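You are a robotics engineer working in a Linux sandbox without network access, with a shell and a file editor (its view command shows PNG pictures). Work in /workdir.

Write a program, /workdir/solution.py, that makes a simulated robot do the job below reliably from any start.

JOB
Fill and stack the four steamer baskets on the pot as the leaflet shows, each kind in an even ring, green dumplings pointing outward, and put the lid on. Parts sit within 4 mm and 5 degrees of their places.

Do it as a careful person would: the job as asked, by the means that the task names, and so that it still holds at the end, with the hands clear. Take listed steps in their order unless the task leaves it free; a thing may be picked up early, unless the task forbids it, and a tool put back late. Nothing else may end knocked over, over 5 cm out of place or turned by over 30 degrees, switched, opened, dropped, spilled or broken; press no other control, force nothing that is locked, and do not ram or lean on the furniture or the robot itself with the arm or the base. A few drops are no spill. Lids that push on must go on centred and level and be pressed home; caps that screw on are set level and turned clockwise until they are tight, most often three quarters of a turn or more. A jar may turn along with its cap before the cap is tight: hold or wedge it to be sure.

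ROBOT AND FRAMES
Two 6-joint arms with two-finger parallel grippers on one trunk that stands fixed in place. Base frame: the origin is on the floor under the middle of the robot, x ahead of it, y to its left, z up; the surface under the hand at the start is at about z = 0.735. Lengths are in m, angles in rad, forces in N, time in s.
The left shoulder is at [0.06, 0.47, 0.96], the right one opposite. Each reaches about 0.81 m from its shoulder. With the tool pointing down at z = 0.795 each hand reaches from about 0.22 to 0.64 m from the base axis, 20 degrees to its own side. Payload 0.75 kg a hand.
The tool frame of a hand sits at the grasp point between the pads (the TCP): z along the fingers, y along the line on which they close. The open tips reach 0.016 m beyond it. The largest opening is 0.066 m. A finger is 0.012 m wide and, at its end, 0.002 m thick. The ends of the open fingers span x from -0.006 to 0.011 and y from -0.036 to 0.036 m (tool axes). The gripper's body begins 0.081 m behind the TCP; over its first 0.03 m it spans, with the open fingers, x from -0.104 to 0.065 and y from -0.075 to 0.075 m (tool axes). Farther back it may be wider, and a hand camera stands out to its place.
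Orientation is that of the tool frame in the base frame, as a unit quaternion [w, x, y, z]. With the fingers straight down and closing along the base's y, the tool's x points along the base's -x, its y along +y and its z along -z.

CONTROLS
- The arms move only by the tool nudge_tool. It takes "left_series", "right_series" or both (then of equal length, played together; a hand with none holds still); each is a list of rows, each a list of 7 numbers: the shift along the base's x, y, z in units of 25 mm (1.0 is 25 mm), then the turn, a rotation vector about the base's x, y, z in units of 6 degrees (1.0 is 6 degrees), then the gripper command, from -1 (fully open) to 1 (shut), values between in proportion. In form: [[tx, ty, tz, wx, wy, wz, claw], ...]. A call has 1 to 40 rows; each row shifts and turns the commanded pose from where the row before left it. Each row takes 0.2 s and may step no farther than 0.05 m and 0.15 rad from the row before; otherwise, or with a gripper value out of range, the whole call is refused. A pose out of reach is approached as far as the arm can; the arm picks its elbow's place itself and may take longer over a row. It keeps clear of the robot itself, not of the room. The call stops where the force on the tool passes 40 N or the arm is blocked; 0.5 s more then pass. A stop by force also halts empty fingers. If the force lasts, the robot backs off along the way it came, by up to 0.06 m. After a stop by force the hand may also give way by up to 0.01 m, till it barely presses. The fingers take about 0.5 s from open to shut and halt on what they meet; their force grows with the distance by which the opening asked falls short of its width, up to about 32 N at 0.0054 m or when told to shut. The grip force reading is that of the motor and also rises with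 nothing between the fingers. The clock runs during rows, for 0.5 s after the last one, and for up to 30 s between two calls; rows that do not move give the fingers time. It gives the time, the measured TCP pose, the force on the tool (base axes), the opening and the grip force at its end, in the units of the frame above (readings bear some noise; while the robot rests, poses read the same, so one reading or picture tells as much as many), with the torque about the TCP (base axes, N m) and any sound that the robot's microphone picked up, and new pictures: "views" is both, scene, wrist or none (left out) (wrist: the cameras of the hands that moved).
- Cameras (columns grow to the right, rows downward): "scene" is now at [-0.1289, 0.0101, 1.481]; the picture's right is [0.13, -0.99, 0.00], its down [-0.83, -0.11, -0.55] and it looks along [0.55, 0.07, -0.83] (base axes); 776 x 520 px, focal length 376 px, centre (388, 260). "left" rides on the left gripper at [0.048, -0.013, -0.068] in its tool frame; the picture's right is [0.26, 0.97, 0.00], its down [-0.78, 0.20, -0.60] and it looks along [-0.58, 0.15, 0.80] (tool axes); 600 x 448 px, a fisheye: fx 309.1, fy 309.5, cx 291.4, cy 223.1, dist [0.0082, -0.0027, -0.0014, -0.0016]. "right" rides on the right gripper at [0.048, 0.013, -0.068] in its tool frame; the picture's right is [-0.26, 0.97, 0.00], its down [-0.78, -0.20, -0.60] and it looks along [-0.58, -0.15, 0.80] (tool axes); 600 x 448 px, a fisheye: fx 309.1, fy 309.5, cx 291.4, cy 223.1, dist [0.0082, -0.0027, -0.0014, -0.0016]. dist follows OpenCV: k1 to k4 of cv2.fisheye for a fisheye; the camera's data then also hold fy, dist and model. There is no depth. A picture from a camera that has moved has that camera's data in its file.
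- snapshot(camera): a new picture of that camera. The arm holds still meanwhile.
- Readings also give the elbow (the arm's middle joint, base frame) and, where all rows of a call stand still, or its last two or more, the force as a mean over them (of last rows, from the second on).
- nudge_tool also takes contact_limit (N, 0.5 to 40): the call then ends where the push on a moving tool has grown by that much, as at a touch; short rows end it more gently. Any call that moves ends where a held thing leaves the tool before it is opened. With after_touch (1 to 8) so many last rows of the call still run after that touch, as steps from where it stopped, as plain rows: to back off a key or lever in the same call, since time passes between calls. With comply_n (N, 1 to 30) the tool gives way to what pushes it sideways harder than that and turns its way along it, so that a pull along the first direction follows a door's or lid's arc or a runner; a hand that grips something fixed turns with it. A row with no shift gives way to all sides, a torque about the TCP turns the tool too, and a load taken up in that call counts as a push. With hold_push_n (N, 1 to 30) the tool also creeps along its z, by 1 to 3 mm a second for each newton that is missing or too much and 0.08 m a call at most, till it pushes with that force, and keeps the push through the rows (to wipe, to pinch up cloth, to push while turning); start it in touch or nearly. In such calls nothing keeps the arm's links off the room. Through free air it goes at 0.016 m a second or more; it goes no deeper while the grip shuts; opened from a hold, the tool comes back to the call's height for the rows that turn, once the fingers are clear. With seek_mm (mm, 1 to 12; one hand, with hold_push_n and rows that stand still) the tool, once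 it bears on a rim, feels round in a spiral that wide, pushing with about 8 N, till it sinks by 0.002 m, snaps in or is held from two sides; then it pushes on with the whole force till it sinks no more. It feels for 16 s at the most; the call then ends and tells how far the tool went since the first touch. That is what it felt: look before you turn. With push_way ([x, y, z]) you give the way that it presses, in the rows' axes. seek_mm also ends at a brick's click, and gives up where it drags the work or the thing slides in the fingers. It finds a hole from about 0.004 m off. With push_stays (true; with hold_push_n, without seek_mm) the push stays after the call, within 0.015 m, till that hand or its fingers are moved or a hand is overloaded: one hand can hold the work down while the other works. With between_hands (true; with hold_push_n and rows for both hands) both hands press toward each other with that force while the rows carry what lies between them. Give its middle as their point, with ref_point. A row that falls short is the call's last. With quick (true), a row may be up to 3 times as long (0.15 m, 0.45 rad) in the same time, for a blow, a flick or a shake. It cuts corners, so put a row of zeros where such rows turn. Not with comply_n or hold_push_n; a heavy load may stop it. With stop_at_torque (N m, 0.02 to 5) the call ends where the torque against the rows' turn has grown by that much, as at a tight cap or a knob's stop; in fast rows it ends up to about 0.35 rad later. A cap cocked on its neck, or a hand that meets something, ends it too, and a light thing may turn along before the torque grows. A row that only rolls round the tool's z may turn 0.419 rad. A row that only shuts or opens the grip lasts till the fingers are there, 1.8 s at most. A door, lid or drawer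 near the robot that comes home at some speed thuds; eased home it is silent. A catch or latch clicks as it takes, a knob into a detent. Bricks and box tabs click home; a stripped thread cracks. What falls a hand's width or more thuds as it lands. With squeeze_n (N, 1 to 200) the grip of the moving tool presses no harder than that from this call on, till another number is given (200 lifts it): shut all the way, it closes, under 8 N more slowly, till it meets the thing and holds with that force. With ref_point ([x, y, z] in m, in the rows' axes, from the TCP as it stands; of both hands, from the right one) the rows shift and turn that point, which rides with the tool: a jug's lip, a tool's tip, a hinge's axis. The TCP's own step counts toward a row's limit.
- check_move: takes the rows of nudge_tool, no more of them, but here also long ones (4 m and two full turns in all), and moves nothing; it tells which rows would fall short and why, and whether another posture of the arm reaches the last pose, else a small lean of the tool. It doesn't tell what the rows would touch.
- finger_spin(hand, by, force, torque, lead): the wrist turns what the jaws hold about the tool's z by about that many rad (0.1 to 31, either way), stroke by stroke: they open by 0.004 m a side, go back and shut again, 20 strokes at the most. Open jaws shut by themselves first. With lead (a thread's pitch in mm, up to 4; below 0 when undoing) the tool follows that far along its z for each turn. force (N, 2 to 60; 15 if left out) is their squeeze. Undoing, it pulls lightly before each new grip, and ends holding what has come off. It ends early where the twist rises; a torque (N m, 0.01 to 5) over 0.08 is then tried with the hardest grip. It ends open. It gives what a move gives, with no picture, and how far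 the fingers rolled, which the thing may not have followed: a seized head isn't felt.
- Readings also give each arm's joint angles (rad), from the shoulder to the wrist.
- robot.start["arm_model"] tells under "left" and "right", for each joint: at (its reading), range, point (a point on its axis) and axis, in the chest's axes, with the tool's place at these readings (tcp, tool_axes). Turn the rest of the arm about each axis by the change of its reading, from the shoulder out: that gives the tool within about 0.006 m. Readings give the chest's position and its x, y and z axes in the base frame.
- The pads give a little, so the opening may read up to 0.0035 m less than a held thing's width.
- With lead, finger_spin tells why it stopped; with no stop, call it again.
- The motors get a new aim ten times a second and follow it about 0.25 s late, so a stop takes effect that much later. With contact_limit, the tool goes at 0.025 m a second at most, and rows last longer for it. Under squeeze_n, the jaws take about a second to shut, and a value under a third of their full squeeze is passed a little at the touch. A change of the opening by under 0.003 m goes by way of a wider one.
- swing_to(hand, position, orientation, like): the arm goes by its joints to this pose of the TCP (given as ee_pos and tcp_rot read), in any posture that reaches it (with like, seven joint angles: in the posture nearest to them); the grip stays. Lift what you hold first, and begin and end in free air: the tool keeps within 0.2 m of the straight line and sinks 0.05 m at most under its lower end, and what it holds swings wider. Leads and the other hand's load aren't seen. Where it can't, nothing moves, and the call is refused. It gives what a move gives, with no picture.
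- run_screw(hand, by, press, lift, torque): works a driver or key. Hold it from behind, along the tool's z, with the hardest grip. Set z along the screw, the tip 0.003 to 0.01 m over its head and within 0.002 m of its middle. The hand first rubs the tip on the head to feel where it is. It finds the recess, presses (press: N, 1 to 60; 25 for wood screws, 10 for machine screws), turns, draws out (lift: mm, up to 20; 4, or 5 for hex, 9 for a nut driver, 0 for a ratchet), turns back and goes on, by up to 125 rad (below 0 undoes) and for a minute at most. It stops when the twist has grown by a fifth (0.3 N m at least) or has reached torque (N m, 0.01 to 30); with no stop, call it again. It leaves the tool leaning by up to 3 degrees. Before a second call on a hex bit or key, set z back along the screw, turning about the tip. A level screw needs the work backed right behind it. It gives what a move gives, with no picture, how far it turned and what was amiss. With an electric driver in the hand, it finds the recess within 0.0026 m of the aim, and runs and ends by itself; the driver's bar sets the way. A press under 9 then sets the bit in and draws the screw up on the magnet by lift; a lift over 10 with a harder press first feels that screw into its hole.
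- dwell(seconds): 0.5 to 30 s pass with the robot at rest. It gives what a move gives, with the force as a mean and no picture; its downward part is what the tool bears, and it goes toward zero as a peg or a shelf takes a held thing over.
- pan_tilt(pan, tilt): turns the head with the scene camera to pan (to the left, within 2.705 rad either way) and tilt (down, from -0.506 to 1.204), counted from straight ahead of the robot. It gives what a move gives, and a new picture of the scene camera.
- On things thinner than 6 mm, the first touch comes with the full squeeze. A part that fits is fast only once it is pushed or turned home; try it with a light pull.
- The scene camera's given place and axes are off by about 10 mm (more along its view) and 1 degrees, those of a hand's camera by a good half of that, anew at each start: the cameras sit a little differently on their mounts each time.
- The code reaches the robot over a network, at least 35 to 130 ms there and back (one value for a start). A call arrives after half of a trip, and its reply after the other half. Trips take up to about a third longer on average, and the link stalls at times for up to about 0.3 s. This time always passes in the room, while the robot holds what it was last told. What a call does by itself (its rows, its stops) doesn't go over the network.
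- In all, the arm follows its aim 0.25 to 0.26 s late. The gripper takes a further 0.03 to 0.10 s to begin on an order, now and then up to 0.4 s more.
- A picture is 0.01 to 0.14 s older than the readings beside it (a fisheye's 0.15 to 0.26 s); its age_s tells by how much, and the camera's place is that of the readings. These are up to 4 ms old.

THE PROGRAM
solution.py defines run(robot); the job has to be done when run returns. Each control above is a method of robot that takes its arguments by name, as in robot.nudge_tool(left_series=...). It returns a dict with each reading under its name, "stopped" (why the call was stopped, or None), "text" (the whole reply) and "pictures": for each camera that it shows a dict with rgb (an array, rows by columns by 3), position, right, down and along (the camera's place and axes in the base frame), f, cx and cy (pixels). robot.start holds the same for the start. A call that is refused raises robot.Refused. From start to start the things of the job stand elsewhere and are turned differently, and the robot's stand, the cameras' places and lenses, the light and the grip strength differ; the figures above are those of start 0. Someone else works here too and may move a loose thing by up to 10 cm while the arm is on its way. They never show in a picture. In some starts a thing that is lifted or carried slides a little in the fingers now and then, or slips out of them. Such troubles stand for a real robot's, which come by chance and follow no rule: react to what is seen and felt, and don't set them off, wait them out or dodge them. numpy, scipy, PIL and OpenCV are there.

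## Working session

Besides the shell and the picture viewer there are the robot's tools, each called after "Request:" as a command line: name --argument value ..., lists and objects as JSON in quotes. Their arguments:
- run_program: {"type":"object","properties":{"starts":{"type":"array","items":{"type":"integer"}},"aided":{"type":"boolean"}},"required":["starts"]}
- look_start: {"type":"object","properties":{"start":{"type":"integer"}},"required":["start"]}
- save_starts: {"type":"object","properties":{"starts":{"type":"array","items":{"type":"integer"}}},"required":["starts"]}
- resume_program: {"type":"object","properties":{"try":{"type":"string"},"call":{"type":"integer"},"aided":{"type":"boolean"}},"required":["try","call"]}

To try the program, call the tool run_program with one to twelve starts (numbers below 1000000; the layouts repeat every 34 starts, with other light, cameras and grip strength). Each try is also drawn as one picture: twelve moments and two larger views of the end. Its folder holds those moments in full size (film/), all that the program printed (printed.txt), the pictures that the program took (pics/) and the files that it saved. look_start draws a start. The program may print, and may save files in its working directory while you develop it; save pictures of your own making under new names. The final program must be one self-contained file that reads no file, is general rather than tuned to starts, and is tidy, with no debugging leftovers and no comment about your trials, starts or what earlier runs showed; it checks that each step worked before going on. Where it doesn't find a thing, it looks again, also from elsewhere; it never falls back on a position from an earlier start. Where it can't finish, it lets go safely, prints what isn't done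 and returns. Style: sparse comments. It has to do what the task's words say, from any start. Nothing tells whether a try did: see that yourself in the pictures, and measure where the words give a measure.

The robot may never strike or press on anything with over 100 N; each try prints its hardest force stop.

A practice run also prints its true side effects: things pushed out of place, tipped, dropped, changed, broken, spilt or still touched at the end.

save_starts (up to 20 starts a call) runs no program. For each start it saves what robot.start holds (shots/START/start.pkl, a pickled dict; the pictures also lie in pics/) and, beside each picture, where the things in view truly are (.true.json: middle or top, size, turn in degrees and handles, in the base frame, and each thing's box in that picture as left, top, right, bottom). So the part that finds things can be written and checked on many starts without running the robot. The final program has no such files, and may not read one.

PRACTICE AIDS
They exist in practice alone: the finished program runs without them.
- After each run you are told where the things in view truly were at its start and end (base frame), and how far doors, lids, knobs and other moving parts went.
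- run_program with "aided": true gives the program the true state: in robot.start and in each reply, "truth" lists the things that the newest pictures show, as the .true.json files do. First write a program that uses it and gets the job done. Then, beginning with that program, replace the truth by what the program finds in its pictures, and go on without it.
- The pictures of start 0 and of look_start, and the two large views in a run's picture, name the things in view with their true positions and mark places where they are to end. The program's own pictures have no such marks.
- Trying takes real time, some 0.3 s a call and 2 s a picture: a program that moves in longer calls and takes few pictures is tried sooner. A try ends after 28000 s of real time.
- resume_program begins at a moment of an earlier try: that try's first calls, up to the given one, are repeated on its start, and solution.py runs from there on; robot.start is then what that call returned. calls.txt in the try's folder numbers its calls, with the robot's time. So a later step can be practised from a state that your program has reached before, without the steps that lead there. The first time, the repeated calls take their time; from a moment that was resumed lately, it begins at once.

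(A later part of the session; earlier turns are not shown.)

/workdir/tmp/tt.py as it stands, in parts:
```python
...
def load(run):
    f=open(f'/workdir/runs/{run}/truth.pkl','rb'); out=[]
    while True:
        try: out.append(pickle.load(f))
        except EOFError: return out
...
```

```bash
cd /workdir; ls runs | tail -20; cat tmp/chk.py; python3 tmp/chk.py '034_*' 2>&1 | tail -40; cat tmp/tt.py; cat dv.py
```

```text
033_start32
033_start4
033_start6
033_start9
034_start1
034_start11
034_start16
034_start20
034_start24
034_start27
034_start29
034_start3
034_start32
034_start4
034_start6
034_start9
035_start1
035_start32
035_start6
035_start9
import sys,glob,numpy as np
sys.path.insert(0,'/workdir/tmp')
from tt import load
K={'bun':(3,39.0),'cone':(4,41.8),'dumpling':(4,39.7),'purse':(4,41.8)}
for d in sorted(glob.glob('/workdir/runs/'+sys.argv[1])):
    L=load(d.split('/')[-1]); print(d.split('/')[-1]); pot=[t for c,T in L for t in T if 'pot' in t['name']][-1]
    if len(sys.argv)>2: print({t['name'] for c,T in L for t in T})
    for i,(k,(n,r)) in enumerate(K.items()):
        best=None; z=0.822+0.048*(i+1)
        for c,T in L:
            B=[t for t in T if 'basket' in t['name'] and abs(t['foot_top_z'][1]-z)<0.004 and np.hypot(*np.subtract(t['centre'],pot['centre'])[:2])<0.03]
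            if not B: continue
            P=[t for t in T if (k in t['name'] or k=='purse' and 'siu' in t['name']) and abs(t['foot_top_z'][0]-(z-0.043))<0.004 and np.hypot(*np.subtract(t['centre'],B[0]['centre'])[:2])<0.07]
            if P and (best is None or len(P)>=len(best[2])): best=c,B[0],P
        if not best: continue
        c,B,P=best; out=[]
        for p in P:
            v=1000*np.subtract(p['centre'],B['centre'])[:2]; A=np.radians(B['yaw']+90)+np.arange(n)*2*np.pi/n
            e=np.hypot(v[0]-r*np.cos(A),v[1]-r*np.sin(A)); j=e.argmin()
            out.append('%.1f'%e[j]+('/%d°'%((p['yaw']-np.degrees(A[j])+90)%180-90) if k=='dumpling' else '')+('t%d'%p['tilt'] if p['tilt']>1 else ''))
        print('  %s c%d off pot %s yaw %d (pot %d) tilt %d:'%(k,c,(1000*np.subtract(B['centre'],pot['centre'])[:2]).round(),B['yaw'],pot['yaw'],B['tilt']),' '.join(out))
  purse c938 off pot [ 1. -3.] yaw -92 (pot -91) tilt 0: 0.9 0.5 1.7 1.7
034_start16
034_start20
  bun c878 off pot [ 0. -2.] yaw -90 (pot -90) tilt 0: 1.8 1.0 0.5
  cone c901 off pot [-1. -1.] yaw -90 (pot -90) tilt 0: 1.3 2.0 0.2 0.8
  dumpling c901 off pot [0. 0.] yaw -91 (pot -90) tilt 0: 0.8/0° 0.4/0° 0.4/1°
034_start24
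  bun c619 off pot [ 0. -1.] yaw -90 (pot -90) tilt 0: 0.9 1.0 0.5
  cone c764 off pot [ 1. -2.] yaw -90 (pot -90) tilt 0: 1.3 1.3 1.2 0.2
  dumpling c810 off pot [ 1. -3.] yaw -90 (pot -90) tilt 0: 1.2/-1° 1.0/0° 0.7/0° 0.7/1°
034_start27
  bun c926 off pot [0. 1.] yaw -91 (pot -91) tilt 0: 0.4 1.4 0.7
  cone c926 off pot [0. 0.] yaw -90 (pot -91) tilt 0: 1.3 2.2 1.0 1.2
  dumpling c1007 off pot [-2. -1.] yaw -91 (pot -91) tilt 0: 2.1/0° 0.4/0° 1.8/1° 0.8/0°
  purse c1149 off pot [-2. -2.] yaw -91 (pot -91) tilt 0: 1.1 1.8 0.8 0.8
034_start29
  bun c745 off pot [ 0. -1.] yaw -91 (pot -90) tilt 0: 1.2 0.7 0.1
  cone c905 off pot [2. 0.] yaw -91 (pot -90) tilt 0: 1.1 0.3 0.8 0.8
  dumpling c1112 off pot [3. 0.] yaw -90 (pot -90) tilt 0: 2.0/0° 1.2/0° 1.3/0° 0.7/0°
  purse c1124 off pot [3. 0.] yaw -91 (pot -90) tilt 0: 1.1 0.8 1.1 0.8
034_start3
  bun c760 off pot [-1.  1.] yaw -93 (pot -92) tilt 0: 1.0 0.8 0.1
  cone c899 off pot [0. 1.] yaw -93 (pot -92) tilt 0: 0.3 0.8 0.9 0.3
  dumpling c1087 off pot [1. 1.] yaw -93 (pot -92) tilt 0: 1.0/-1° 1.0/0° 0.7/0° 1.1/-1°
  purse c1098 off pot [2. 0.] yaw -93 (pot -92) tilt 0: 0.9 0.9 0.9 1.1
034_start32
  bun c1070 off pot [ 0. -1.] yaw -93 (pot -92) tilt 0: 1.3 1.0 0.4
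  cone c1070 off pot [-1. -1.] yaw -94 (pot -92) tilt 0: 1.2 0.3 1.2 1.2
  dumpling c1262 off pot [-1. -2.] yaw -96 (pot -92) tilt 0: 2.2/2° 2.2/2° 1.3/2° 2.2/2°
  purse c1262 off pot [ 0. -2.] yaw -92 (pot -92) tilt 0: 0.6 0.5 0.6
034_start4
  bun c666 off pot [-1.  0.] yaw -89 (pot -89) tilt 0: 0.4 0.9 1.3
  cone c857 off pot [0. 0.] yaw -89 (pot -89) tilt 0: 1.3 0.3 0.3 0.8
  dumpling c1025 off pot [ 0. -2.] yaw -89 (pot -89) tilt 0: 0.8/-1° 0.8/0° 1.0/-1° 1.0/0°
  purse c1041 off pot [-2. -2.] yaw -89 (pot -89) tilt 0: 0.8 1.3 1.3 0.8
034_start6
  bun c510 off pot [0. 1.] yaw -91 (pot -91) tilt 0: 1.1 1.0 1.2
034_start9
  bun c669 off pot [-1.  0.] yaw -93 (pot -91) tilt 0: 1.4 0.8 0.9
  cone c676 off pot [0. 0.] yaw -93 (pot -91) tilt 0: 0.3 1.1 0.3
import pickle,sys
def load(run):
    f=open(f'/workdir/runs/{run}/truth.pkl','rb'); out=[]
    while True:
        try: out.append(pickle.load(f))
        except EOFError: return out
if __name__=='__main__':
    for c,T in load(sys.argv[1]):
        if int(sys.argv[3])<=c<=int(sys.argv[4]):
            print(c,' | '.join('%s %s t%s y%s'%(t['name'][-10:],t.get('centre') or t.get('top'),t.get('tilt'),t.get('turn',t.get('yaw'))) for t in T if sys.argv[2] in t['name']))
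from dev import *
def kept(f):
    D=pickle.load(open(f,'rb')); pic=dict(D['pic'],rgb=cv2.imdecode(D['pic']['rgb'],1)); v=View(pic,D['pose']); v.hidden=cv2.imdecode(D['hidden'],0).astype(np.float32)
    return v,[Thing(*t) for t in D['things']]
if __name__=='__main__':
    d=glob.glob(f'/workdir/runs/{sys.argv[1]}')[0]; sc=float(sys.argv[2]); ims=[]
    for n in sys.argv[3:]:
        for f in sorted(glob.glob(f'{d}/dbg/{int(n):04d}_*.pkl' if n.isdigit() else f'{d}/dbg/*_{n}.pkl')):
            v,T=kept(f); ims.append(lab(show(v,T[1:] if len(T)==2 and T[0].kind==T[1].kind else T,sc,mask=False),f.split('/')[-1][:-4]))
    sheet(ims,min(len(ims),int(1900/ims[0].shape[1])))
def job_of(d,n=1):
    import io
    class U(pickle.Unpickler):
        def persistent_load(s,n): return None if n=='view' else type('R',(),{}) if n=='_Robot' else getattr(S,n)
    return U(io.BytesIO(pickle.load(open(f'{d}/state{n}.pkl','rb'))[2])).load()
def tool_of(arm,v):
    R=v.axes@(turn(arm.errors[12:])@arm.eye_axes).T; return v.eye-R@arm.eye,R
```

```bash
cd /workdir; cat src/b_vision.py
```

```text
# ---------------------------------------------------------------- shapes

def lathe(profile):
    """Points on a round body, from (radius, height) pairs in mm."""
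    return np.vstack([r * compass(36) + z * UP for r, z in profile]) / 1000


def dumpling_points():
    layers = [(13, 7, 0), (23.8, 12.8, 3), (25.3, 13.6, 7), (23.5, 12.8, 11), (21.7, 10.8, 15), (18.2, 8.5, 19)]
    body = [compass(36) * [length, width, 0] + z * UP for length, width, z in layers]
    crest = [(x * end, y, z) for x, z in ((8, 27.5), (15, 24.6), (20.6, 19.9)) for y in (-1.5, 1.5) for end in (-1, 1)]
    return np.vstack(body + crest) / 1000


@dataclass
class Food:
    count: int
    ring: float  # radius of the ring in the leaflet
    width: float
    points: np.ndarray
    colours: list  # weights on log RGB that are high on this kind and low around it
    signs: list  # weights on lightness, redness, yellowness and 1 that are all positive on this kind


FOOD = {
    "bun": Food(3, 0.0390, 0.045,
                lathe([(16, 0), (21.3, 3), (22.6, 8), (22.6, 13), (21.6, 19), (18.2, 25), (11.6, 30), (4, 33)]),
                [(0.8, 0.4, -0.2), (-1, 0, 1.2)], [(1, 0, 0, -0.05), (0, 0, -2, 0.75), (0, -2, 0, 0.6)]),
    "cone": Food(4, 0.0418, 0.0385,
                 lathe([(16.8, 0), (18.7, 2), (19.2, 6), (18.6, 12), (16.4, 19), (13, 26), (9.2, 31), (2, 34)]),
                 [(-0.8, 1.2, -0.4)], [(0, 0, 1, -0.6), (0, 3, 0, 0)]),
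    "dumpling": Food(4, 0.0397, 0.027, dumpling_points(), [(-1, 1.25, -0.25)], [(0, -2, 0, 0), (0, 0, 1, -0.15)]),
    "purse": Food(4, 0.0418, 0.034,
                  lathe([(12, 0), (16.1, 3), (17.1, 8), (16.5, 14), (15.5, 22), (17.1, 29.3), (8, 31)]),
                  [(0.8, -1.4, 0.6)], [(0, 1, -0.8, 0)]),
}
LIGHT = [(1 / 3, 1 / 3, 1 / 3)]
COLOURS = {"basket": [(1.0, 0.35, -0.35)], "lid": [(1.7, 0.6, -0.6)], "pot": LIGHT + [(-0.25, -0.25, -0.25)]}
# circles as (radius, height over the top edge, +1 if the lighter side is within)
CIRCLES = {
    "basket": [(0.0800, 0.0005, 1), (0.0720, -0.0005, -1)],
    "pot": [(0.0818, 0, 1), (0.0726, 0, -1)],
    "lid": [(0.0801, 0, 1)],
}
HEIGHT = {"basket": 0.055, "pot": 0.075, "lid": 0.022}
LID_SEAM = [(0.0724, 0, 1), (0.0741, 0, -1)]  # a thin dark line
KNOB_TOP = 0.031
KNOB = lathe([(12.4, 20), (13.2, 25), (11.5, 28)])
FLOOR = 0.043  # below a basket's rim
FOOT = 0.007  # how far a basket sinks into the one below

# corners of a finger in the tool frame, y counted outward from half the opening
FINGER_TIP = np.array([(7.5, -.4, 16), (7.5, 1.1, 16), (-2.3, -.5, 16), (18.7, 23.8, -38.5), (-27.2, 6.2, -56)]) / 1000
FINGER_PARTS = [
    np.vstack([FINGER_TIP, np.array([(17, 5, -38), (-15, 22, -40)]) / 1000]),
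    np.array([(x, y, z) for x, z in ((18, -38), (25, -44), (28, -52), (24, -64), (24, -75), (-21, -75), (-20, -56))
              for y in (4.5, 26.5)]) / 1000,
]


def silhouette(points, eye):
    middle = points.mean(0)
    ray = unit(middle - eye)
    across = unit(np.cross(ray, [0.3, 0.5, 0.8]))
    flat = (points - eye) @ np.array([across, np.cross(ray, across), ray]).T
    flat = 1000 * flat[:, :2] / flat[:, 2:]
    hull = cv2.convexHull(flat.astype(np.float32), returnPoints=False)[:, 0]
    hull = np.r_[hull, hull[0]]
    length = np.r_[0, np.cumsum(np.linalg.norm(np.diff(flat[hull], axis=0), axis=1))]
    stations = np.arange(64) * length[-1] / 64
    edge = np.stack([np.interp(stations, length, axis) for axis in points[hull].T], 1)
    return edge, unit(np.roll(edge, 1, 0) - np.roll(edge, -1, 0)), unit(edge - middle)


@dataclass(eq=False)
class Thing:
    """p is the middle of the foot for food and of the top edge for a vessel."""
    kind: str
    p: np.ndarray
    R: np.ndarray = field(default_factory=lambda: np.eye(3))

    @property
    def yaw(self):
        return bearing(self.R[:, 0])

    @property
    def tilt(self):
        return np.arccos(np.clip(self.R[2, 2], -1, 1))

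    @property
    def colours(self):
        return FOOD[self.kind].colours if self.kind in FOOD else COLOURS[self.kind]

    def moved(self, p, R):
        return Thing(self.kind, p + R @ self.p, R @ self.R)

    def seen_from(self, p, R):
        return Thing(self.kind, R.T @ (self.p - p), R.T @ self.R)

    def body(self):
        """Points on its surface."""
        if self.kind in FOOD:
            return FOOD[self.kind].points @ self.R.T + self.p
        return lathe([(80, 0), (80, -1000 * HEIGHT[self.kind]), (40, -1000 * HEIGHT[self.kind])]) @ self.R.T + self.p

    def outline(self, eye, fine=False):
        """Points and tangents of the edges seen from eye, with the direction to their darker side."""
        if self.kind in FOOD:
            return silhouette(self.body(), eye)
        near_lid = self.kind == "lid" and np.linalg.norm(eye - self.p) < 0.3
        out = compass(90) @ self.R.T
        parts = [(self.p + r * out + z * self.R[:, 2], np.cross(self.R[:, 2], out), sign * out)
                 for r, z, sign in CIRCLES[self.kind] + (LID_SEAM if near_lid and fine else [])]
        if near_lid and not fine:
            edge, tangents, outward = silhouette(KNOB @ self.R.T + self.p, eye)
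            parts.append((edge, tangents, -outward))
        return [np.vstack(part) for part in zip(*parts)]


# ---------------------------------------------------------------- pictures

def camera_axes(picture):
    return Rotation.from_matrix(np.array([picture["right"], picture["down"], picture["along"]]).T).as_matrix()


def sample(image, uv):
    flat = uv.reshape(-1, uv.shape[-2], 2).astype(np.float32)
    values = cv2.remap(image, flat, None, cv2.INTER_LINEAR, borderMode=cv2.BORDER_REPLICATE)
    return values.reshape(uv.shape[:-1] + image.shape[2:])


class View:
    def __init__(self, picture, pose=None):
        self.rgb = picture["rgb"]
        self.eye, self.axes = pose or (np.array(picture["position"]), camera_axes(picture))
        self.focal = np.array([picture["f"], picture.get("fy", picture["f"])])
        self.centre = np.array([picture["cx"], picture["cy"]])
        self.fisheye = picture.get("dist")
        self.smooth = cv2.GaussianBlur(self.rgb.astype(np.float32), (0, 0), 0.8) + 10
        self.log = np.log(self.smooth)
        self.hidden = np.ones(self.rgb.shape[:2], np.float32)
        self.hidden[3:-3, 3:-3] = 0
        if self.fisheye is not None:
            v, u = np.indices(self.hidden.shape)
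            self.hidden[np.hypot(u - self.centre[0], v - self.centre[1]) > 1.05 * self.focal[0]] = 1

    def project(self, points):
        q = (points - self.eye) @ self.axes
        if self.fisheye is None:
            return self.centre + self.focal * q[..., :2] / np.maximum(q[..., 2:], 1e-3)
        angle = np.arctan2(np.hypot(q[..., 0], q[..., 1]), q[..., 2])
        angle = angle * np.polyval(np.r_[self.fisheye[::-1], 1], np.minimum(angle ** 2, 2))
        return self.centre + self.focal * unit(q[..., :2]) * angle[..., None]

    def hide(self, corners, margin=3):
        """Marks the picture of a convex body as hidden."""
        share = np.linspace(0, 1, 7)[:, None, None, None]
        pixels = self.project((corners[:, None] * share + corners * (1 - share)).reshape(-1, 3))
        hull = cv2.convexHull(np.clip(pixels, -2000, 2000).round().astype(np.int32))
        cv2.fillConvexPoly(self.hidden, hull, 1)
        cv2.polylines(self.hidden, [hull], True, 1, 2 * margin)

    def sees(self, points):
        return sample(self.hidden, self.project(points)) < 0.1

    def normals(self, points, tangents, outward, finest=0.0008):
        """Pixels of an outline, a step along its normal at each, and how many steps a shift of the point makes."""
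        uv = self.project(points)
        slope = np.stack([self.project(points + step) - uv for step in 1e-5 * np.eye(3)], -1) / 1e-5
        normal = unit(np.einsum("nij,nj->ni", slope, tangents))[:, ::-1] * [1, -1]
        gain = np.einsum("ni,nij->nj", normal, slope)
        sign = np.sign((gain * outward).sum(1))[:, None]
        step = np.maximum(1, finest * np.linalg.norm(gain, axis=1, keepdims=True))
        return uv, normal * sign * step, gain * sign / step

    def edges(self, uv, normal, colours, reach):
        """Offset in steps and weight of the best edge along each normal."""
        steps = np.arange(-reach - 1, reach + 1.1, 0.5)
        line = uv[:, None] + normal[:, None] * steps[:, None]
        profile = sample(self.smooth, line)
        profile = profile / profile.mean(1, keepdims=True) @ np.array(colours).T
        fall = (profile[:, :-2] - profile[:, 2:]).max(2)
        steps, rows = steps[1:-1], np.arange(len(uv))
        peak = (fall >= np.roll(fall, 1, 1)) & (fall >= np.roll(fall, -1, 1))
        merit = (np.minimum(fall, 0.15) + 0.2 * fall) * np.exp(-0.5 * (steps / reach) ** 2) * peak
        best = merit[:, 1:-1].argmax(1) + 1
        a, b, c = (fall[rows, best + k] for k in (-1, 0, 1))
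        offset = steps[best] + 0.25 * np.clip((a - c) / np.minimum(a - 2 * b + c, -1e-6), -1, 1)
        visible = sample(self.hidden, np.stack([uv, uv + normal * offset[:, None]], 1)).max(1) < 0.1
        return offset, np.clip((b - 0.01) / 0.05, 0, 1) * peak[rows, best] * visible, visible

    def contrast(self, things, shifts, gap):
        """How well the outline of each thing meets edges after each shift."""
        log = cv2.GaussianBlur(self.log, (0, 0), gap * 0.7)
        scores = []
        for thing in things:
            points, tangents, outward = (part[::2] for part in thing.outline(self.eye))
            normal = self.normals(points, tangents, outward, 0)[1] * gap
            uv = self.project(points + shifts[:, None])
            fall = ((sample(log, uv - normal) - sample(log, uv + normal)) @ np.array(thing.colours).T).max(2)
            seen = 1 - sample(self.hidden, uv)
            scores.append((np.tanh(fall / 0.2) * seen).sum(1) / np.maximum(seen.sum(1), 0.6 * len(points)))
        return np.array(scores)


@dataclass
class Fit:
    thing: Thing
    quality: float  # share of the visible outline that lies on an edge
    seen: float  # visible share of the outline
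    spread: np.ndarray  # covariance of the shift and the turn

    @property
    def good(self):
        return self.quality > 0.55 and self.seen > 0.3


def refine(views, guess, freedom, reaches=(8, 5, 3, 2, 2)):
    """Fits a thing's outline to the edges in the views; freedom is the spread of its shift and turn."""
    freedom = np.diag(freedom) if np.ndim(freedom) == 1 else freedom
    x = np.zeros(freedom.shape[1])
    thing = guess
    for reach in reaches:
        parts = []
        for view in views:
            points, tangents, outward = thing.outline(view.eye, reach <= 3)
            uv, normal, gain = view.normals(points, tangents, outward)
            parts.append((np.c_[gain, np.cross(points - thing.p, gain)] @ freedom,
                          *view.edges(uv, normal, thing.colours, reach)))
        J, offset, strength, visible = (np.concatenate(part) for part in zip(*parts))
        step = np.zeros(len(x))
        for scale in (1, 0.7, 0.5, 0.5, 0.5):
            weight = 0.5 * strength / (1 + ((offset - J @ step) / (scale * reach)) ** 2) ** 2
            H = (J.T * weight) @ J + np.eye(len(x))
            step = np.linalg.solve(H, (J.T * weight) @ offset - x)
        x = x + step
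        change = freedom @ x
        thing = Thing(guess.kind, guess.p + change[:3], turn(change[3:]) @ guess.R)
    hits = (strength * (np.abs(offset - J @ step) < 1.3)).sum()
    return Fit(thing, hits / max(visible.sum(), 1), visible.sum() * len(views) / len(visible),
               freedom @ np.linalg.inv(H) @ freedom.T)


def resting(kind, height=0.001, tilt=0.0):
    return np.array([0.03, 0.03, height, tilt, tilt, 0.5 * (kind == "dumpling")])


def search(view, guess, radius, freedom):
    """Finds a thing within radius of the guess, at about its height."""
    scale = view.focal[0] / np.linalg.norm(guess.p - view.eye)
    pitch = max(0.002, 2.0 / scale, radius / 25)
    ticks = np.arange(-radius, radius + pitch / 2, pitch)
    shifts = np.array([(x, y, 0) for x in ticks for y in ticks if np.hypot(x, y) <= radius])
    yaws = np.arange(8) * np.pi / 8 if guess.kind == "dumpling" else [0]
    turned = [Thing(guess.kind, guess.p, turn(yaw * UP) @ guess.R) for yaw in yaws]
    scores = view.contrast(turned, shifts, np.clip(0.8 * pitch * scale, 1.5, 4))
    scores -= 0.1 * np.linalg.norm(shifts, axis=1) / radius
    fits = []
    for _ in range(3):
        k, best = np.unravel_index(scores.argmax(), scores.shape)
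        fits.append(refine([view], Thing(guess.kind, guess.p + shifts[best], turned[k].R), freedom))
        if fits[-1].quality > 0.8 and fits[-1].good:
            break
        scores[:, np.linalg.norm(shifts - shifts[best], axis=1) < 3 * pitch] = -1
    return max(fits, key=lambda fit: fit.quality * min(fit.seen, 0.6))


def finger(corners, side, width):
    return (corners + [0, width / 2, 0]) * [1, side, 1]


def finger_edges(width):
    inner, outer, back, knee, root = FINGER_TIP
    points, tangents, outward = [], [], []
    for side in (-1, 1):
        for a, b, shares, out in ((outer, knee, np.linspace(0.04, 0.7, 20), (1, 0.5, 0.5)),
                                  (inner, back, np.linspace(0.25, 0.75, 6), (0, -1, 1)),
                                  (back, root, np.linspace(0.04, 0.6, 20), (-1, -1, 0.3))):
            points.append(finger(a + (b - a) * shares[:, None], side, width))
            tangents.append(np.tile(unit(b - a) * [1, side, 1], (len(shares), 1)))
            outward.append(np.tile(np.array(out) * [1, side, 1], (len(shares), 1)))
    return np.vstack(points), np.vstack(tangents), np.vstack(outward)


def locate_eye(pictures, eye, axes, width):
    """Where a hand's camera sits in the tool frame, from the dark fingers that are the same in all pictures."""
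    brightest = np.max([picture["rgb"] for picture in pictures], 0)
    view = View(dict(pictures[0], rgb=brightest), (eye, axes))
    points, tangents, outward = finger_edges(width)
    normal = view.normals(points, tangents, outward, 0)[1]
    light = cv2.GaussianBlur(view.log.mean(2), (0, 0), 2)
    ticks = np.arange(-0.022, 0.0221, 0.002)
    shifts = np.stack(np.meshgrid(ticks, ticks, ticks), -1).reshape(-1, 3)
    uv = view.project(points - shifts[:, None])
    score = np.tanh(2 * (sample(light, uv + 5 * normal) - sample(light, uv - 5 * normal))).sum(1)
    view.eye = eye + shifts[score.argmax()]
    twist, stiffness = np.zeros(3), 150
    for reach in (8, 6, 4, 2, 2):
        uv, normal, gain = view.normals(points, tangents, outward, 0)
        offset, weight, _ = view.edges(uv, normal, -np.array(LIGHT), reach)
        root = np.sqrt(weight / (1 + (offset / reach * 2) ** 2))
        J = -np.c_[gain, np.cross(points - view.eye, gain)] * root[:, None]
        step = np.linalg.lstsq(np.vstack([J, stiffness * np.eye(6)[3:]]), np.r_[offset * root, -stiffness * twist],
                               rcond=None)[0]
        twist += step[3:]
        view.eye, view.axes = view.eye + step[:3], turn(twist) @ axes
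    return view.eye, view.axes, np.mean(weight * (np.abs(offset) < 1.5))


# ---------------------------------------------------------------- finding things

CELL = 0.0025
GRID = np.stack(np.meshgrid(np.arange(0.15, 0.85, CELL), np.arange(-0.6, 0.8, CELL), [0.0], indexing="ij"), -1)[:, :, 0]
WARMTH = np.array([1, 0, -1.0])
RIM_OVER_MAT = np.array([0.5, 0.29, -0.1])


def cells_near(p, radius):
    return np.hypot(GRID[..., 0] - p[0], GRID[..., 1] - p[1]) < radius


def from_above(view, z):
    uv = view.project(GRID + z * UP)
    return sample(view.log, uv), 1 - sample(view.hidden, uv)


def ring_scores(view, kind, z):
    """For each cell, how well a level vessel with its top edge at z fits there."""
    log, seen = from_above(view, z)
    image = (log @ np.array(Thing(kind, UP).colours[0])).astype(np.float32)
    slope = np.stack(np.gradient(image), -1)
    slope *= (seen / np.sqrt((slope ** 2).sum(2) + 0.03 ** 2))[..., None]
    offsets = np.stack(np.indices((81, 81)), -1) * CELL - 40 * CELL
    radius = np.linalg.norm(offsets, axis=2)
    band = sum(sign * np.exp(-0.5 * ((radius - r) / 0.0018) ** 2) for r, _, sign in CIRCLES[kind])
    kernel = -unit(offsets) * (band / np.abs(band).sum())[..., None]
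    return sum(cv2.filter2D(slope[..., k], -1, kernel[..., k], borderType=cv2.BORDER_CONSTANT) for k in (0, 1))


def disc_colour(view, centre, inner, outer, percentile=50):
    points = centre + np.linspace(inner, outer, 6)[:, None, None] * compass(24)
    seen = view.sees(points)
    return np.percentile(sample(view.log, view.project(points))[seen], percentile, 0) if seen.any() else np.full(3, np.nan)


def looks_right(view, vessel):
    """The pot isn't wooden, and only the lid has a dark knob."""
    inside, rim = disc_colour(view, vessel.p, 0.03, 0.065), disc_colour(view, vessel.p, 0.0745, 0.0775)
    knob = (inside - disc_colour(view, vessel.p + KNOB_TOP * UP, 0, 0.007, 75))[1] > 0.32
    return ((inside + rim) @ WARMTH > 0.6) != (vessel.kind == "pot") and knob == (vessel.kind == "lid")


def distinct(fits, spacing):
    """The things of the best fits that keep their distance from each other, the best first."""
    kept = []
    for fit in sorted(fits, key=lambda fit: -fit.quality * min(fit.seen, 0.7)):
        if all(apart(fit.thing.p, other.p) > spacing for other in kept):
            kept.append(fit.thing)
    return kept


def find_vessels(views, kind, z=None, least=0.6):
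    z = MAT + HEIGHT[kind] if z is None else z
    fits = []
    for view in views:
        scores = ring_scores(view, kind, z)
        for _ in range(10):
            cell = np.unravel_index(scores.argmax(), scores.shape)
            if scores[cell] < 0.15:
                break
            guess = Thing(kind, GRID[cell] + z * UP)
            scores[cells_near(GRID[cell], 0.04)] = 0
            fit = max(refine([view], guess, resting(kind, 0.008, 0.04), (3, 2, 2)),
                      refine([view], guess, resting(kind, 0.012, 0.12), (8, 6, 4, 3, 2, 2)), key=lambda f: f.quality)
            if fit.quality > least and fit.seen > 0.5 and abs(fit.thing.p[2] - z) < 0.03 and looks_right(view, fit.thing):
                fits.append(fit)
    return distinct(fits, 0.14)


def slat_angle(view, basket):
    """The direction of a basket's slats, and how clearly they show (0 to 1)."""
    ticks = np.arange(-0.045, 0.0451, 0.001)
    flat = np.stack(np.meshgrid(ticks, ticks, [-FLOOR], indexing="ij"), -1)[:, :, 0]
    points = flat @ basket.R.T + basket.p
    at_rim = points + (view.eye - points) * FLOOR / ((view.eye - basket.p) @ basket.R[:, 2] + FLOOR)
    plain = view.sees(points) & (np.linalg.norm(at_rim - basket.p, axis=2) < 0.068)
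    dx, dy = np.gradient(cv2.GaussianBlur(sample(view.log, view.project(points))[..., 0], (0, 0), 1))
    squares = (dx + 1j * dy) ** 2 * cv2.erode(plain.astype(np.uint8), np.ones((5, 5)))
    return basket.yaw + np.angle(squares.sum()) / 2 + np.pi / 2, abs(squares.sum()) / (np.abs(squares).sum() + 0.5)


def lacing(views, basket, yaw):
    """How much the outer wall looks laced at yaw and at a third of a turn either way."""
    total = 0.0
    for view in views:
        for angle in yaw + np.arange(3) * 2 * np.pi / 3:
            wall = basket.p + 0.08 * way(angle + np.radians(np.arange(-12, 12.1, 0.5)))
            wall = wall - np.linspace(0.008, 0.035, 10)[:, None, None] * UP
            if unit(view.eye - wall[5, 24]) @ way(angle) > 0.2 and view.sees(wall).all():
                shade = np.median(sample(view.log, view.project(wall))[..., 0], 0)
                dip = np.minimum(shade[:-10], shade[10:]) - shade[5:-5]
                total += np.clip(np.minimum(dip[:-16], dip[16:]).max(), 0, 0.1)
    return total


def handle_angle(view, pot):
    """The direction of the line through the pot's handles, and how clearly they show."""
    bar = [(0.094, y, -0.019) for y in np.linspace(-0.016, 0.016, 7)]
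    legs = [(x, y, -0.019) for x in np.linspace(0.083, 0.091, 4) for y in (-0.021, 0.021)]
    handle = np.array(bar + legs)
    across = np.array([(0.005, 0, 0)] * len(bar) + [(0, 0.005, 0)] * len(legs))
    yaws = np.radians(np.arange(0, 360, 0.5))
    turns = np.array([turn(yaw * UP).T for yaw in yaws])
    middle, a, b = (sample(view.log, view.project((handle + k * across) @ turns + pot.p)).mean(2) for k in (0, 1, -1))
    points = handle @ turns
    at_rim = points + (view.eye - pot.p - points) * 0.019 / (view.eye[2] - pot.p[2] + 0.019)
    plain = view.sees(points + pot.p) & (np.linalg.norm(at_rim, axis=2) > 0.084)
    dark = (np.tanh(5 * np.maximum(np.minimum(a, b) - middle, 0)) * plain).mean(1)
    score = dark + np.roll(dark, len(yaws) // 2)
    return yaws[score.argmax()], score.max()


@dataclass
class Field:
    """The part of the mat with the food, between the box at its right and the leaflet at its back."""
    front: float
    back: float
    right: float
    left: float  # of the leaflet

    @property
    def cells(self):
        x, y = GRID[..., 0], GRID[..., 1]
        return (x > self.front - 0.035) & ((x < self.back) | (y > self.left)) & (y > self.right - 0.015)


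def find_field(view, lid, pot):
    log = from_above(view, MAT)[0]
    x, y = GRID[:, 0, 0], GRID[0, :, 1]
    rows, columns = (x > lid.p[0] - 0.04) & (x < pot.p[0]), (y < pot.p[1] - 0.14) & (y > pot.p[1] - 0.36)
    off = log - np.median(log[rows][:, columns].reshape(-1, 3), 0)
    grey = np.abs(off - off.mean(2, keepdims=True)).max(2) < 0.1
    mat, paper = grey & (np.abs(off.mean(2)) < 0.42), grey & (off.mean(2) > 0.2)

    def edge(share, ticks):
        outside = np.convolve(share < 0.25, np.ones(3), "valid") == 3
        return ticks[outside.argmax() if outside.any() else -1]

    near, beside = x < x[rows].mean(), y < y[columns].mean()
    white = np.pad(paper[:, columns].mean(1), 30, mode="edge")
    rise = np.convolve(white, np.r_[np.linspace(0.3, 1, 30), 0, -np.linspace(1, 0.3, 30)], "valid")
    back = x[~near][rise[~near].argmax()]
    sheet = paper[(x > back) & (x < back + 0.15)].mean(0)
    return Field(edge(mat[near][:, columns].mean(1)[::-1], x[near][::-1]), back,
                 edge(mat[rows][:, beside].mean(0)[::-1], y[beside][::-1]), edge(sheet[~beside], y[~beside]))


def likeness(kind, off):
    """How much colours, counted from that of the mat, look like this kind of food."""
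    traits = np.stack([off.mean(-1), off[..., 0] - off[..., 1], off[..., 1] - off[..., 2], np.ones(off.shape[:-1])], -1)
    return np.clip((traits @ np.array(FOOD[kind].signs).T).min(-1), -0.05, 0.5)


def find_food(view, kind, allowed, z=MAT, ground=None):
    """The pieces of a kind that stand on the allowed cells at height z."""
    log, seen = from_above(view, z + 0.016)
    if not (allowed & (seen > 0.5)).any():
        return []
    level = likeness(kind, log - (np.median(log[allowed & (seen > 0.5)], 0) if ground is None else ground))
    level = cv2.GaussianBlur(np.nan_to_num(level * seen).astype(np.float32), (0, 0), 0.006 / CELL) * allowed
    fits = []
    for _ in range(FOOD[kind].count + 8):
        cell = np.unravel_index(level.argmax(), level.shape)
        if level[cell] < 0.14:
            break
        near = cells_near(GRID[cell], 0.03)
        middle = np.average(GRID[near], 0, np.maximum(level[near] - 0.7 * level[cell], 0))
        level[near] = 0
        fit = search(view, Thing(kind, middle + z * UP), 0.012, resting(kind, 0.01))
        if fit.good and allowed[cells_near(fit.thing.p, 0.008)].all():
            fits.append(fit)
    return distinct(fits, 0.02)
```

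```bash
cd /workdir; ls runs/034_start16 runs/034_start16/film; cat runs/034_start16/trace.txt | cut -c1-190 | head -70; python3 - <<'E'
import sys; sys.path.insert(0,'tmp')
from tt import load
L=load('034_start16')
for t in L[0][1]+L[-1][1]:
    if t['name'][-3:] not in('xxx',) and any(k in t['name'] for k in('basket','pot','lid')): print(t['name'],t.get('centre'),t.get('foot_top_z'),t.get('tilt'),t.get('yaw'))
E
```

```text
runs/034_start16:
calls.txt
dbg
film
film.png
pics
printed.txt
solution.py
state0.pkl
state1.pkl
trace.txt
truth.pkl

runs/034_start16/film:
00_0s.png
01_8s.png
02_8s.png
03_21s.png
04_33s.png
05_44s.png
06_57s.png
07_63s.png
08_89s.png
09_101s.png
10_104s.png
11_115s.png
     0 c0 ==== 0 finding the things
     0 c0 survey 
     4 c1   mv l n1 to 330.0 510.0 1100.0 err[1.0 0.6 0.0] rot0.9 F[-1 0 -4] w65.9 q4,5,6[0.0 1.7 -0.2] calls1 
     7 c2   mv r n1 to 330.0 -480.0 1100.0 err[2.5 1.2 -5.2] rot1.0 F[3 -0 -2] w65.9 q4,5,6[0.0 1.7 -0.0] calls1 
    14 c5   mv l n1 to 499.0 268.3 950.0 err[-2.3 -0.0 -0.7] rot1.1 F[-7 3 -2] w65.9 q4,5,6[-0.0 1.4 2.4] calls1 
    18 c7   mv l n1 to 418.4 281.3 1040.0 err[0.9 1.5 1.9] rot0.7 F[7 -3 1] w65.9 q4,5,6[0.0 1.6 1.3] calls1 
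    21 c9   mv l n1 to 397.4 360.2 950.0 err[0.6 0.0 -1.8] rot0.5 F[6 -2 0] w65.9 q4,5,6[-0.0 1.2 -0.0] calls1 
    25 c11   mv l n1 to 460.8 411.5 1040.0 err[1.8 -1.3 0.5] rot0.3 F[-6 0 -3] w65.9 q4,5,6[0.0 1.6 -1.3] calls1 
    28 c13   mv l n1 to 533.6 374.7 950.0 err[-0.1 -0.3 -1.6] rot0.2 F[-8 2 -2] w65.9 q4,5,6[-0.0 1.4 -2.4] calls1 
    33 c15   mv l n1 to 351.5 61.5 900.0 err[-3.0 0.6 0.9] rot0.2 F[-4 7 -0] w65.9 q4,5,6[0.0 1.3 0.0] calls1 
    38 c17   mv l n1 to 330.0 510.0 1100.0 err[2.0 1.8 -1.9] rot0.4 F[-1 -1 -4] w65.9 q4,5,6[-0.0 1.7 -0.2] calls1 
    44 c18   mv r n1 to 514.5 -305.5 890.0 err[-2.4 -1.9 0.8] rot0.8 F[-5 -3 -1] w65.9 q4,5,6[0.0 1.2 -2.4] calls1 
    47 c20   mv r n1 to 448.0 -352.7 960.0 err[-0.5 -0.9 1.1] rot0.6 F[7 2 -1] w65.9 q4,5,6[0.0 1.3 -1.3] calls1 
    50 c22   mv r n1 to 377.7 -311.3 890.0 err[-1.5 -1.7 -6.5] rot1.0 F[5 2 -1] w65.9 q4,5,6[-0.0 1.0 0.0] calls1 
    54 c24   mv r n1 to 386.8 -230.3 960.0 err[1.9 2.2 6.9] rot0.9 F[-5 -4 -3] w65.9 q4,5,6[-0.0 1.3 1.3] calls1 
    57 c26   mv r n1 to 464.5 -205.4 890.0 err[0.3 -1.6 -2.8] rot0.4 F[-4 -3 2] w65.9 q4,5,6[0.0 1.2 2.4] calls1 
    63 c28   mv r n1 to 353.4 -4.9 900.0 err[-2.0 0.5 0.3] rot0.4 F[-5 -9 -1] w65.9 q4,5,6[-0.0 1.5 -0.0] calls1 
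    68 c30   mv r n1 to 330.0 -480.0 1100.0 err[2.6 -1.0 -3.1] rot0.4 F[1 1 -3] w65.9 q4,5,6[0.0 1.7 -0.0] calls1 
    83 c32   note_food [v4]
    83 c32     -> bun3 cone4 dumpling4 purse4
    83 c32 ==== 1 bringing the pot within reach
    83 c32 move_vessel basket(376.9 206.7 801.9 y-52.9 t0.4) basket(555.0 206.7 802.2 y21.8 t0.2)
    83 c32   look_down_on basket(555.0 206.7 802.2 y21.8 t0.2)
    89 c33     mv l n1 to 537.7 216.7 892.2 err[-2.5 -0.6 -2.8] rot0.2 F[-10 6 -1] w65.9 q4,5,6[0.0 1.4 -0.1] calls1 
    89 c34     fit v34 basket q0.95 s0.85 d[-0.2 0.4 -0.5] t0.3
    89 c34     -> basket(554.9 207.1 801.7 y20.9 t0.3)
    89 c34   pick_vessel basket(376.9 206.7 801.9 y-52.9 t0.4) 554.9 207.1 849.7 ..
    89 c34     look_down_on basket(376.9 206.7 801.9 y-52.9 t0.4)
    91 c35       mv l n1 to 362.8 220.8 891.9 err[0.4 -0.5 0.1] rot0.4 F[5 -4 -1] w65.9 q4,5,6[0.0 1.1 -0.1] calls1 
    91 c36       fit v36 basket q0.93 s0.84 d[0.2 0.3 0.4] t0.2
    91 c36       -> basket(377.1 207.0 802.2 y-53.2 t0.2)
    93 c37     mv l n1 to 329.8 147.7 842.3 err[0.4 0.7 1.0] rot0.3 F[-4 4 1] w27.9 q4,5,6[0.0 1.0 0.2] calls1 
    93 c38     fit v38 basket q0.98 s0.77 d[-0.4 0.4 -0.3] t0.1
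    96 c40     mv l n2 to 329.4 147.9 792.0 err[0.1 0.0 0.6] rot0.3 F[-1 1 -0] w27.9 q4,5,6[0.0 0.8 0.2] calls2 
    96 c40     take l basket(376.7 207.4 801.9 y-53.2 t0.2)
    98 c41       -> width 6.5 force 27.3
   100 c42     mv l n2 to 329.4 147.9 832.0 err[-0.6 -1.7 -2.1] rot0.6 F[0 -2 -5] w6.5 q4,5,6[0.0 0.9 0.2] calls1 
   100 c43     check_hold l v43
   100 c43       fit v43 basket q0.80 s0.20 d[-5.0 3.8 0.4] t0.8
   100 c43       -> 5.4 75.8 -9.4 rot[-0.3 -1.2 -4.9] was -0.9 76.0 -9.0
   101 c44     sq ask 0.00 w 6.5 f 26.8 z 830.2
   101 c44   put_vessel basket(554.9 207.1 801.7 y20.9 t0.3) ..
   104 c45     mv l n3 to 488.8 169.6 880.4 err[0.9 1.8 -1.3] rot0.2 F[-7 6 -1] w6.5 q4,5,6[0.0 1.3 -0.5] calls1 
   104 c46     check_hold l v46
   104 c46       fit v46 basket q0.94 s0.21 d[-0.1 0.5 0.1] t0.5
   104 c46       -> 5.9 75.9 -9.5 rot[-0.3 -0.9 -4.9] was -0.9 76.0 -9.0
   104 c47     fit v47 basket q0.61 s0.39 d[-4.6 2.3 0.0] t0.3
   108 c50     mv l n2 to 488.9 169.1 849.3 err[0.1 -0.1 -0.7] rot0.7 F[-2 2 0] w6.5 q4,5,6[0.0 1.2 -0.5] calls3 
   110 c51     mv l n1 to 488.9 169.1 839.3 err[2.3 -2.8 1.5] rot1.0 F[-7 6 1] w6.5 q4,5,6[0.0 1.2 -0.5] calls1 
   110 c51     let_go l 0.022
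   113 c53     mv l n1 to 488.9 169.1 885.3 err[-0.8 0.9 -4.1] rot0.8 F[0 -1 -4] w22.4 q4,5,6[0.0 1.3 -0.5] calls1 
   113 c53   look_down_on basket(556.7 205.1 850.2 y-74.4 t0.8)
   115 c54     mv l n1 to 546.7 222.4 940.2 err[1.8 2.5 3.9] rot0.4 F[-12 6 -2] w65.9 q4,5,6[0.0 1.6 -0.6] calls1 
   115 c55     fit v55 basket q0.92 s0.87 d[-0.1 0.5 -0.7] t0.2
   115 c55     -> basket(556.5 205.7 849.6 y-73.4 t0.2)
   115 c55 Traceback (most recent call last):
  File "solution.py", line 1817, in run
    step()
    ~~~~^^
  File "solution.py", line 1623, in make_room
    raise GiveUp(f"there is no place to set the {vessel.kind} aside")
<run_path>.GiveUp: there is no place to set the lid aside

steamer pot [0.542, 0.025, 0.784] [0.747, 0.822] 0 -90.0
bamboo steamer basket [0.343, 0.458, 0.774] [0.728, 0.82] 10 -16.0
bamboo steamer basket [0.378, 0.207, 0.774] [0.747, 0.802] 0 -53.0
bamboo steamer basket [0.634, 0.435, 0.774] [0.747, 0.802] 0 -2.0
bamboo steamer basket [0.556, 0.207, 0.774] [0.747, 0.802] 0 21.0
steamer pot [0.542, 0.025, 0.784] [0.747, 0.822] 0 -90.0
bamboo steamer basket [0.343, 0.458, 0.774] [0.728, 0.82] 10 -16.0
bamboo steamer basket [0.557, 0.206, 0.822] [0.795, 0.85] 0 -73.0
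bamboo steamer basket [0.634, 0.435, 0.774] [0.747, 0.802] 0 -2.0
bamboo steamer basket [0.557, 0.207, 0.774] [0.747, 0.802] 0 21.0
```

View /workdir/runs/034_start16/film.png

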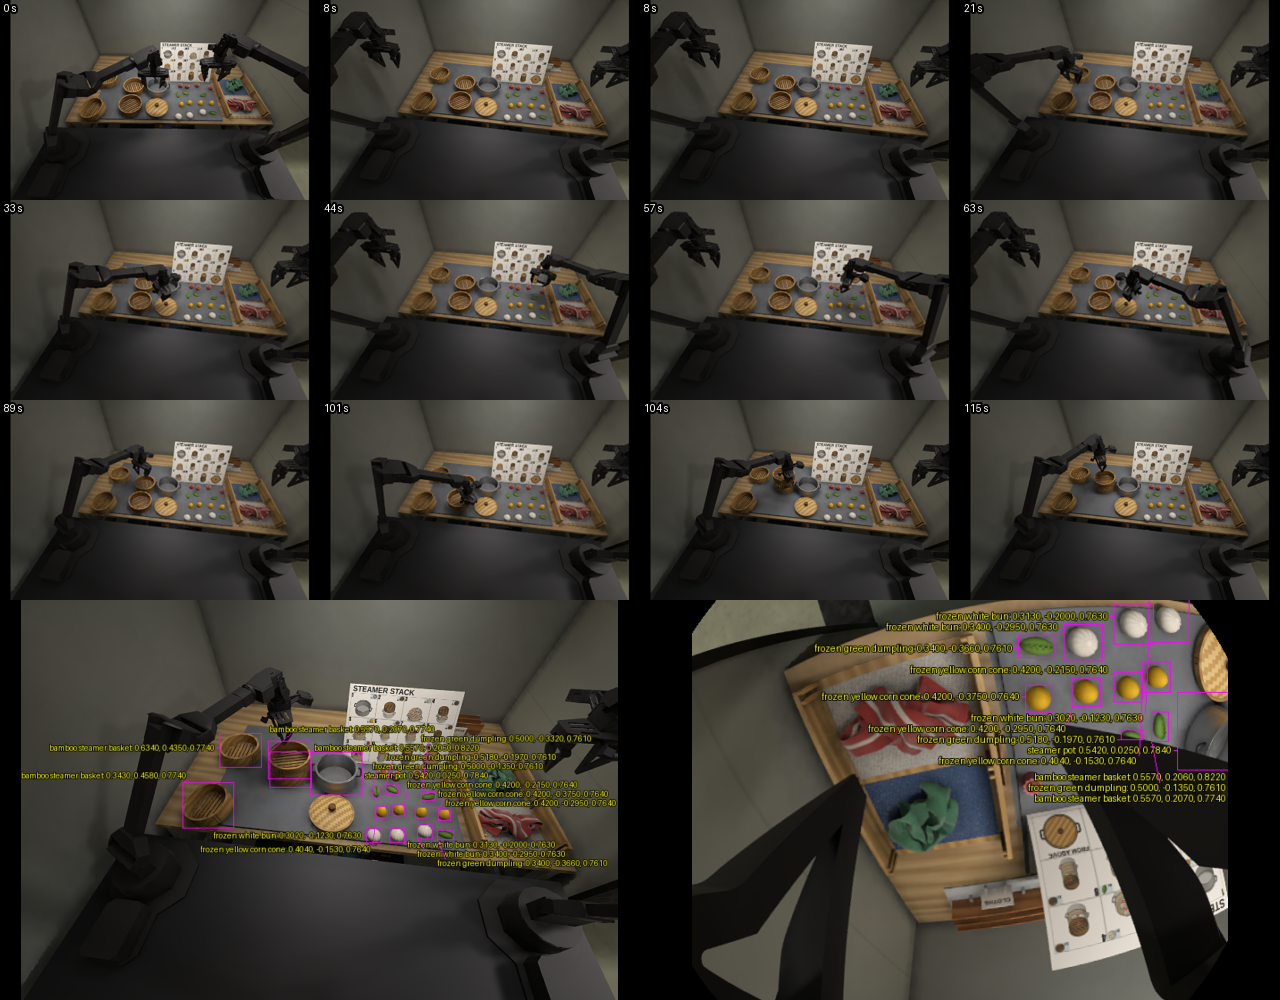

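```bash
cd /workdir; ls shots | wc -l; ls shots | head -50 | tr '\n' ' '; ls shots/0 shots/0/pics; python3 - <<'E'
import json,glob,numpy as np
for s in range(34):
    f=glob.glob(f'/workdir/shots/{s}/**/*scene*.true.json',recursive=True)
    if not f: print(s,'none'); continue
    T=json.load(open(f[0])); T=T if isinstance(T,list) else T.get('things',T)
    out=[]
    for t in T:
        if any(k in t['name'] for k in('basket','pot','lid')):
            c=t.get('centre') or t.get('top'); out.append('%s(%d,%d%s)'%('P' if 'pot' in t['name'] else 'L' if 'lid' in t['name'] else 'b',c[0]*1000,c[1]*1000,' t%d'%t['tilt'] if t.get('tilt') else ''))
    print(s,' '.join(out))
E
```

```text
34
0 1 10 11 12 13 14 15 16 17 18 19 2 20 21 22 23 24 25 26 27 28 29 3 30 31 32 33 4 5 6 7 8 9 shots/0:
pics
start.pkl

shots/0/pics:
000_left.json
000_left.png
000_left.true.json
000_right.json
000_right.png
000_right.true.json
000_scene.json
000_scene.png
000_scene.true.json
0 P(542,25) b(378,387) b(378,207) b(604,420) b(556,207)
1 P(542,125) b(378,487) b(378,307) b(586,583 t10) b(556,307)
2 P(542,125) b(354,536) b(378,307) b(619,531) b(556,307)
3 P(542,125) b(364,565) b(378,307) b(595,536) b(556,307)
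4 P(594,78) b(428,439) b(429,259) b(606,440) b(607,260)
5 P(542,25) b(378,387) b(378,207) b(556,387) b(556,207)
6 P(592,75) b(428,437) b(428,257) b(606,437) b(606,257)
7 P(542,125) b(378,487) b(378,307) b(556,487) b(556,307)
8 P(542,125) b(378,487) b(378,307) b(556,487) b(556,307)
9 P(542,125) b(358,588 t9) b(378,307) b(621,549) b(556,307)
10 P(542,75) b(378,437) b(378,257) b(556,437) b(556,257)
11 P(542,75) b(378,437) b(378,257) b(556,437) b(556,257)
12 P(542,25) b(378,387) b(378,207) b(556,387) b(556,207)
13 P(542,125) b(369,564) b(378,307) b(575,522) b(556,307)
14 P(542,125) b(378,487) b(378,307) b(592,536) b(556,307)
15 P(542,25) b(378,387) b(378,207) b(597,456) b(556,207)
16 P(542,25) b(343,458 t10) b(378,207) b(634,435) b(556,207)
17 P(541,121) b(377,484) b(377,304) b(555,483) b(555,303)
18 P(542,125) b(378,487) b(378,307) b(556,487) b(556,307)
19 P(542,25) b(378,387) b(378,207) b(631,452) b(556,207)
20 P(592,175) b(424,578) b(428,357) b(679,578) b(606,357)
21 P(543,28) b(380,390) b(379,210) b(570,439) b(557,210)
22 P(542,25) b(381,432) b(378,207) b(592,474) b(556,207)
23 P(542,75) b(378,437) b(378,257) b(556,437) b(556,257)
24 P(541,33) b(375,394) b(376,214) b(587,464) b(658,237)
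25 P(542,25) b(378,387) b(378,207) b(567,450) b(556,207)
26 P(539,59) b(376,421) b(375,241) b(624,460) b(553,241)
27 P(541,145) b(357,576) b(377,328) b(537,545) b(555,327)
28 P(544,30) b(379,392) b(379,212) b(557,392) b(557,212)
29 P(542,125) b(405,567) b(378,307) b(626,525) b(556,307)
30 P(542,26) b(378,388) b(378,208) b(556,388) b(556,208)
31 P(542,75) b(397,501) b(378,257) b(600,488) b(556,257)
32 P(542,125) b(378,487) b(378,307) b(629,546) b(556,307)
33 P(542,125) b(378,487) b(378,307) b(602,569) b(556,307)
```

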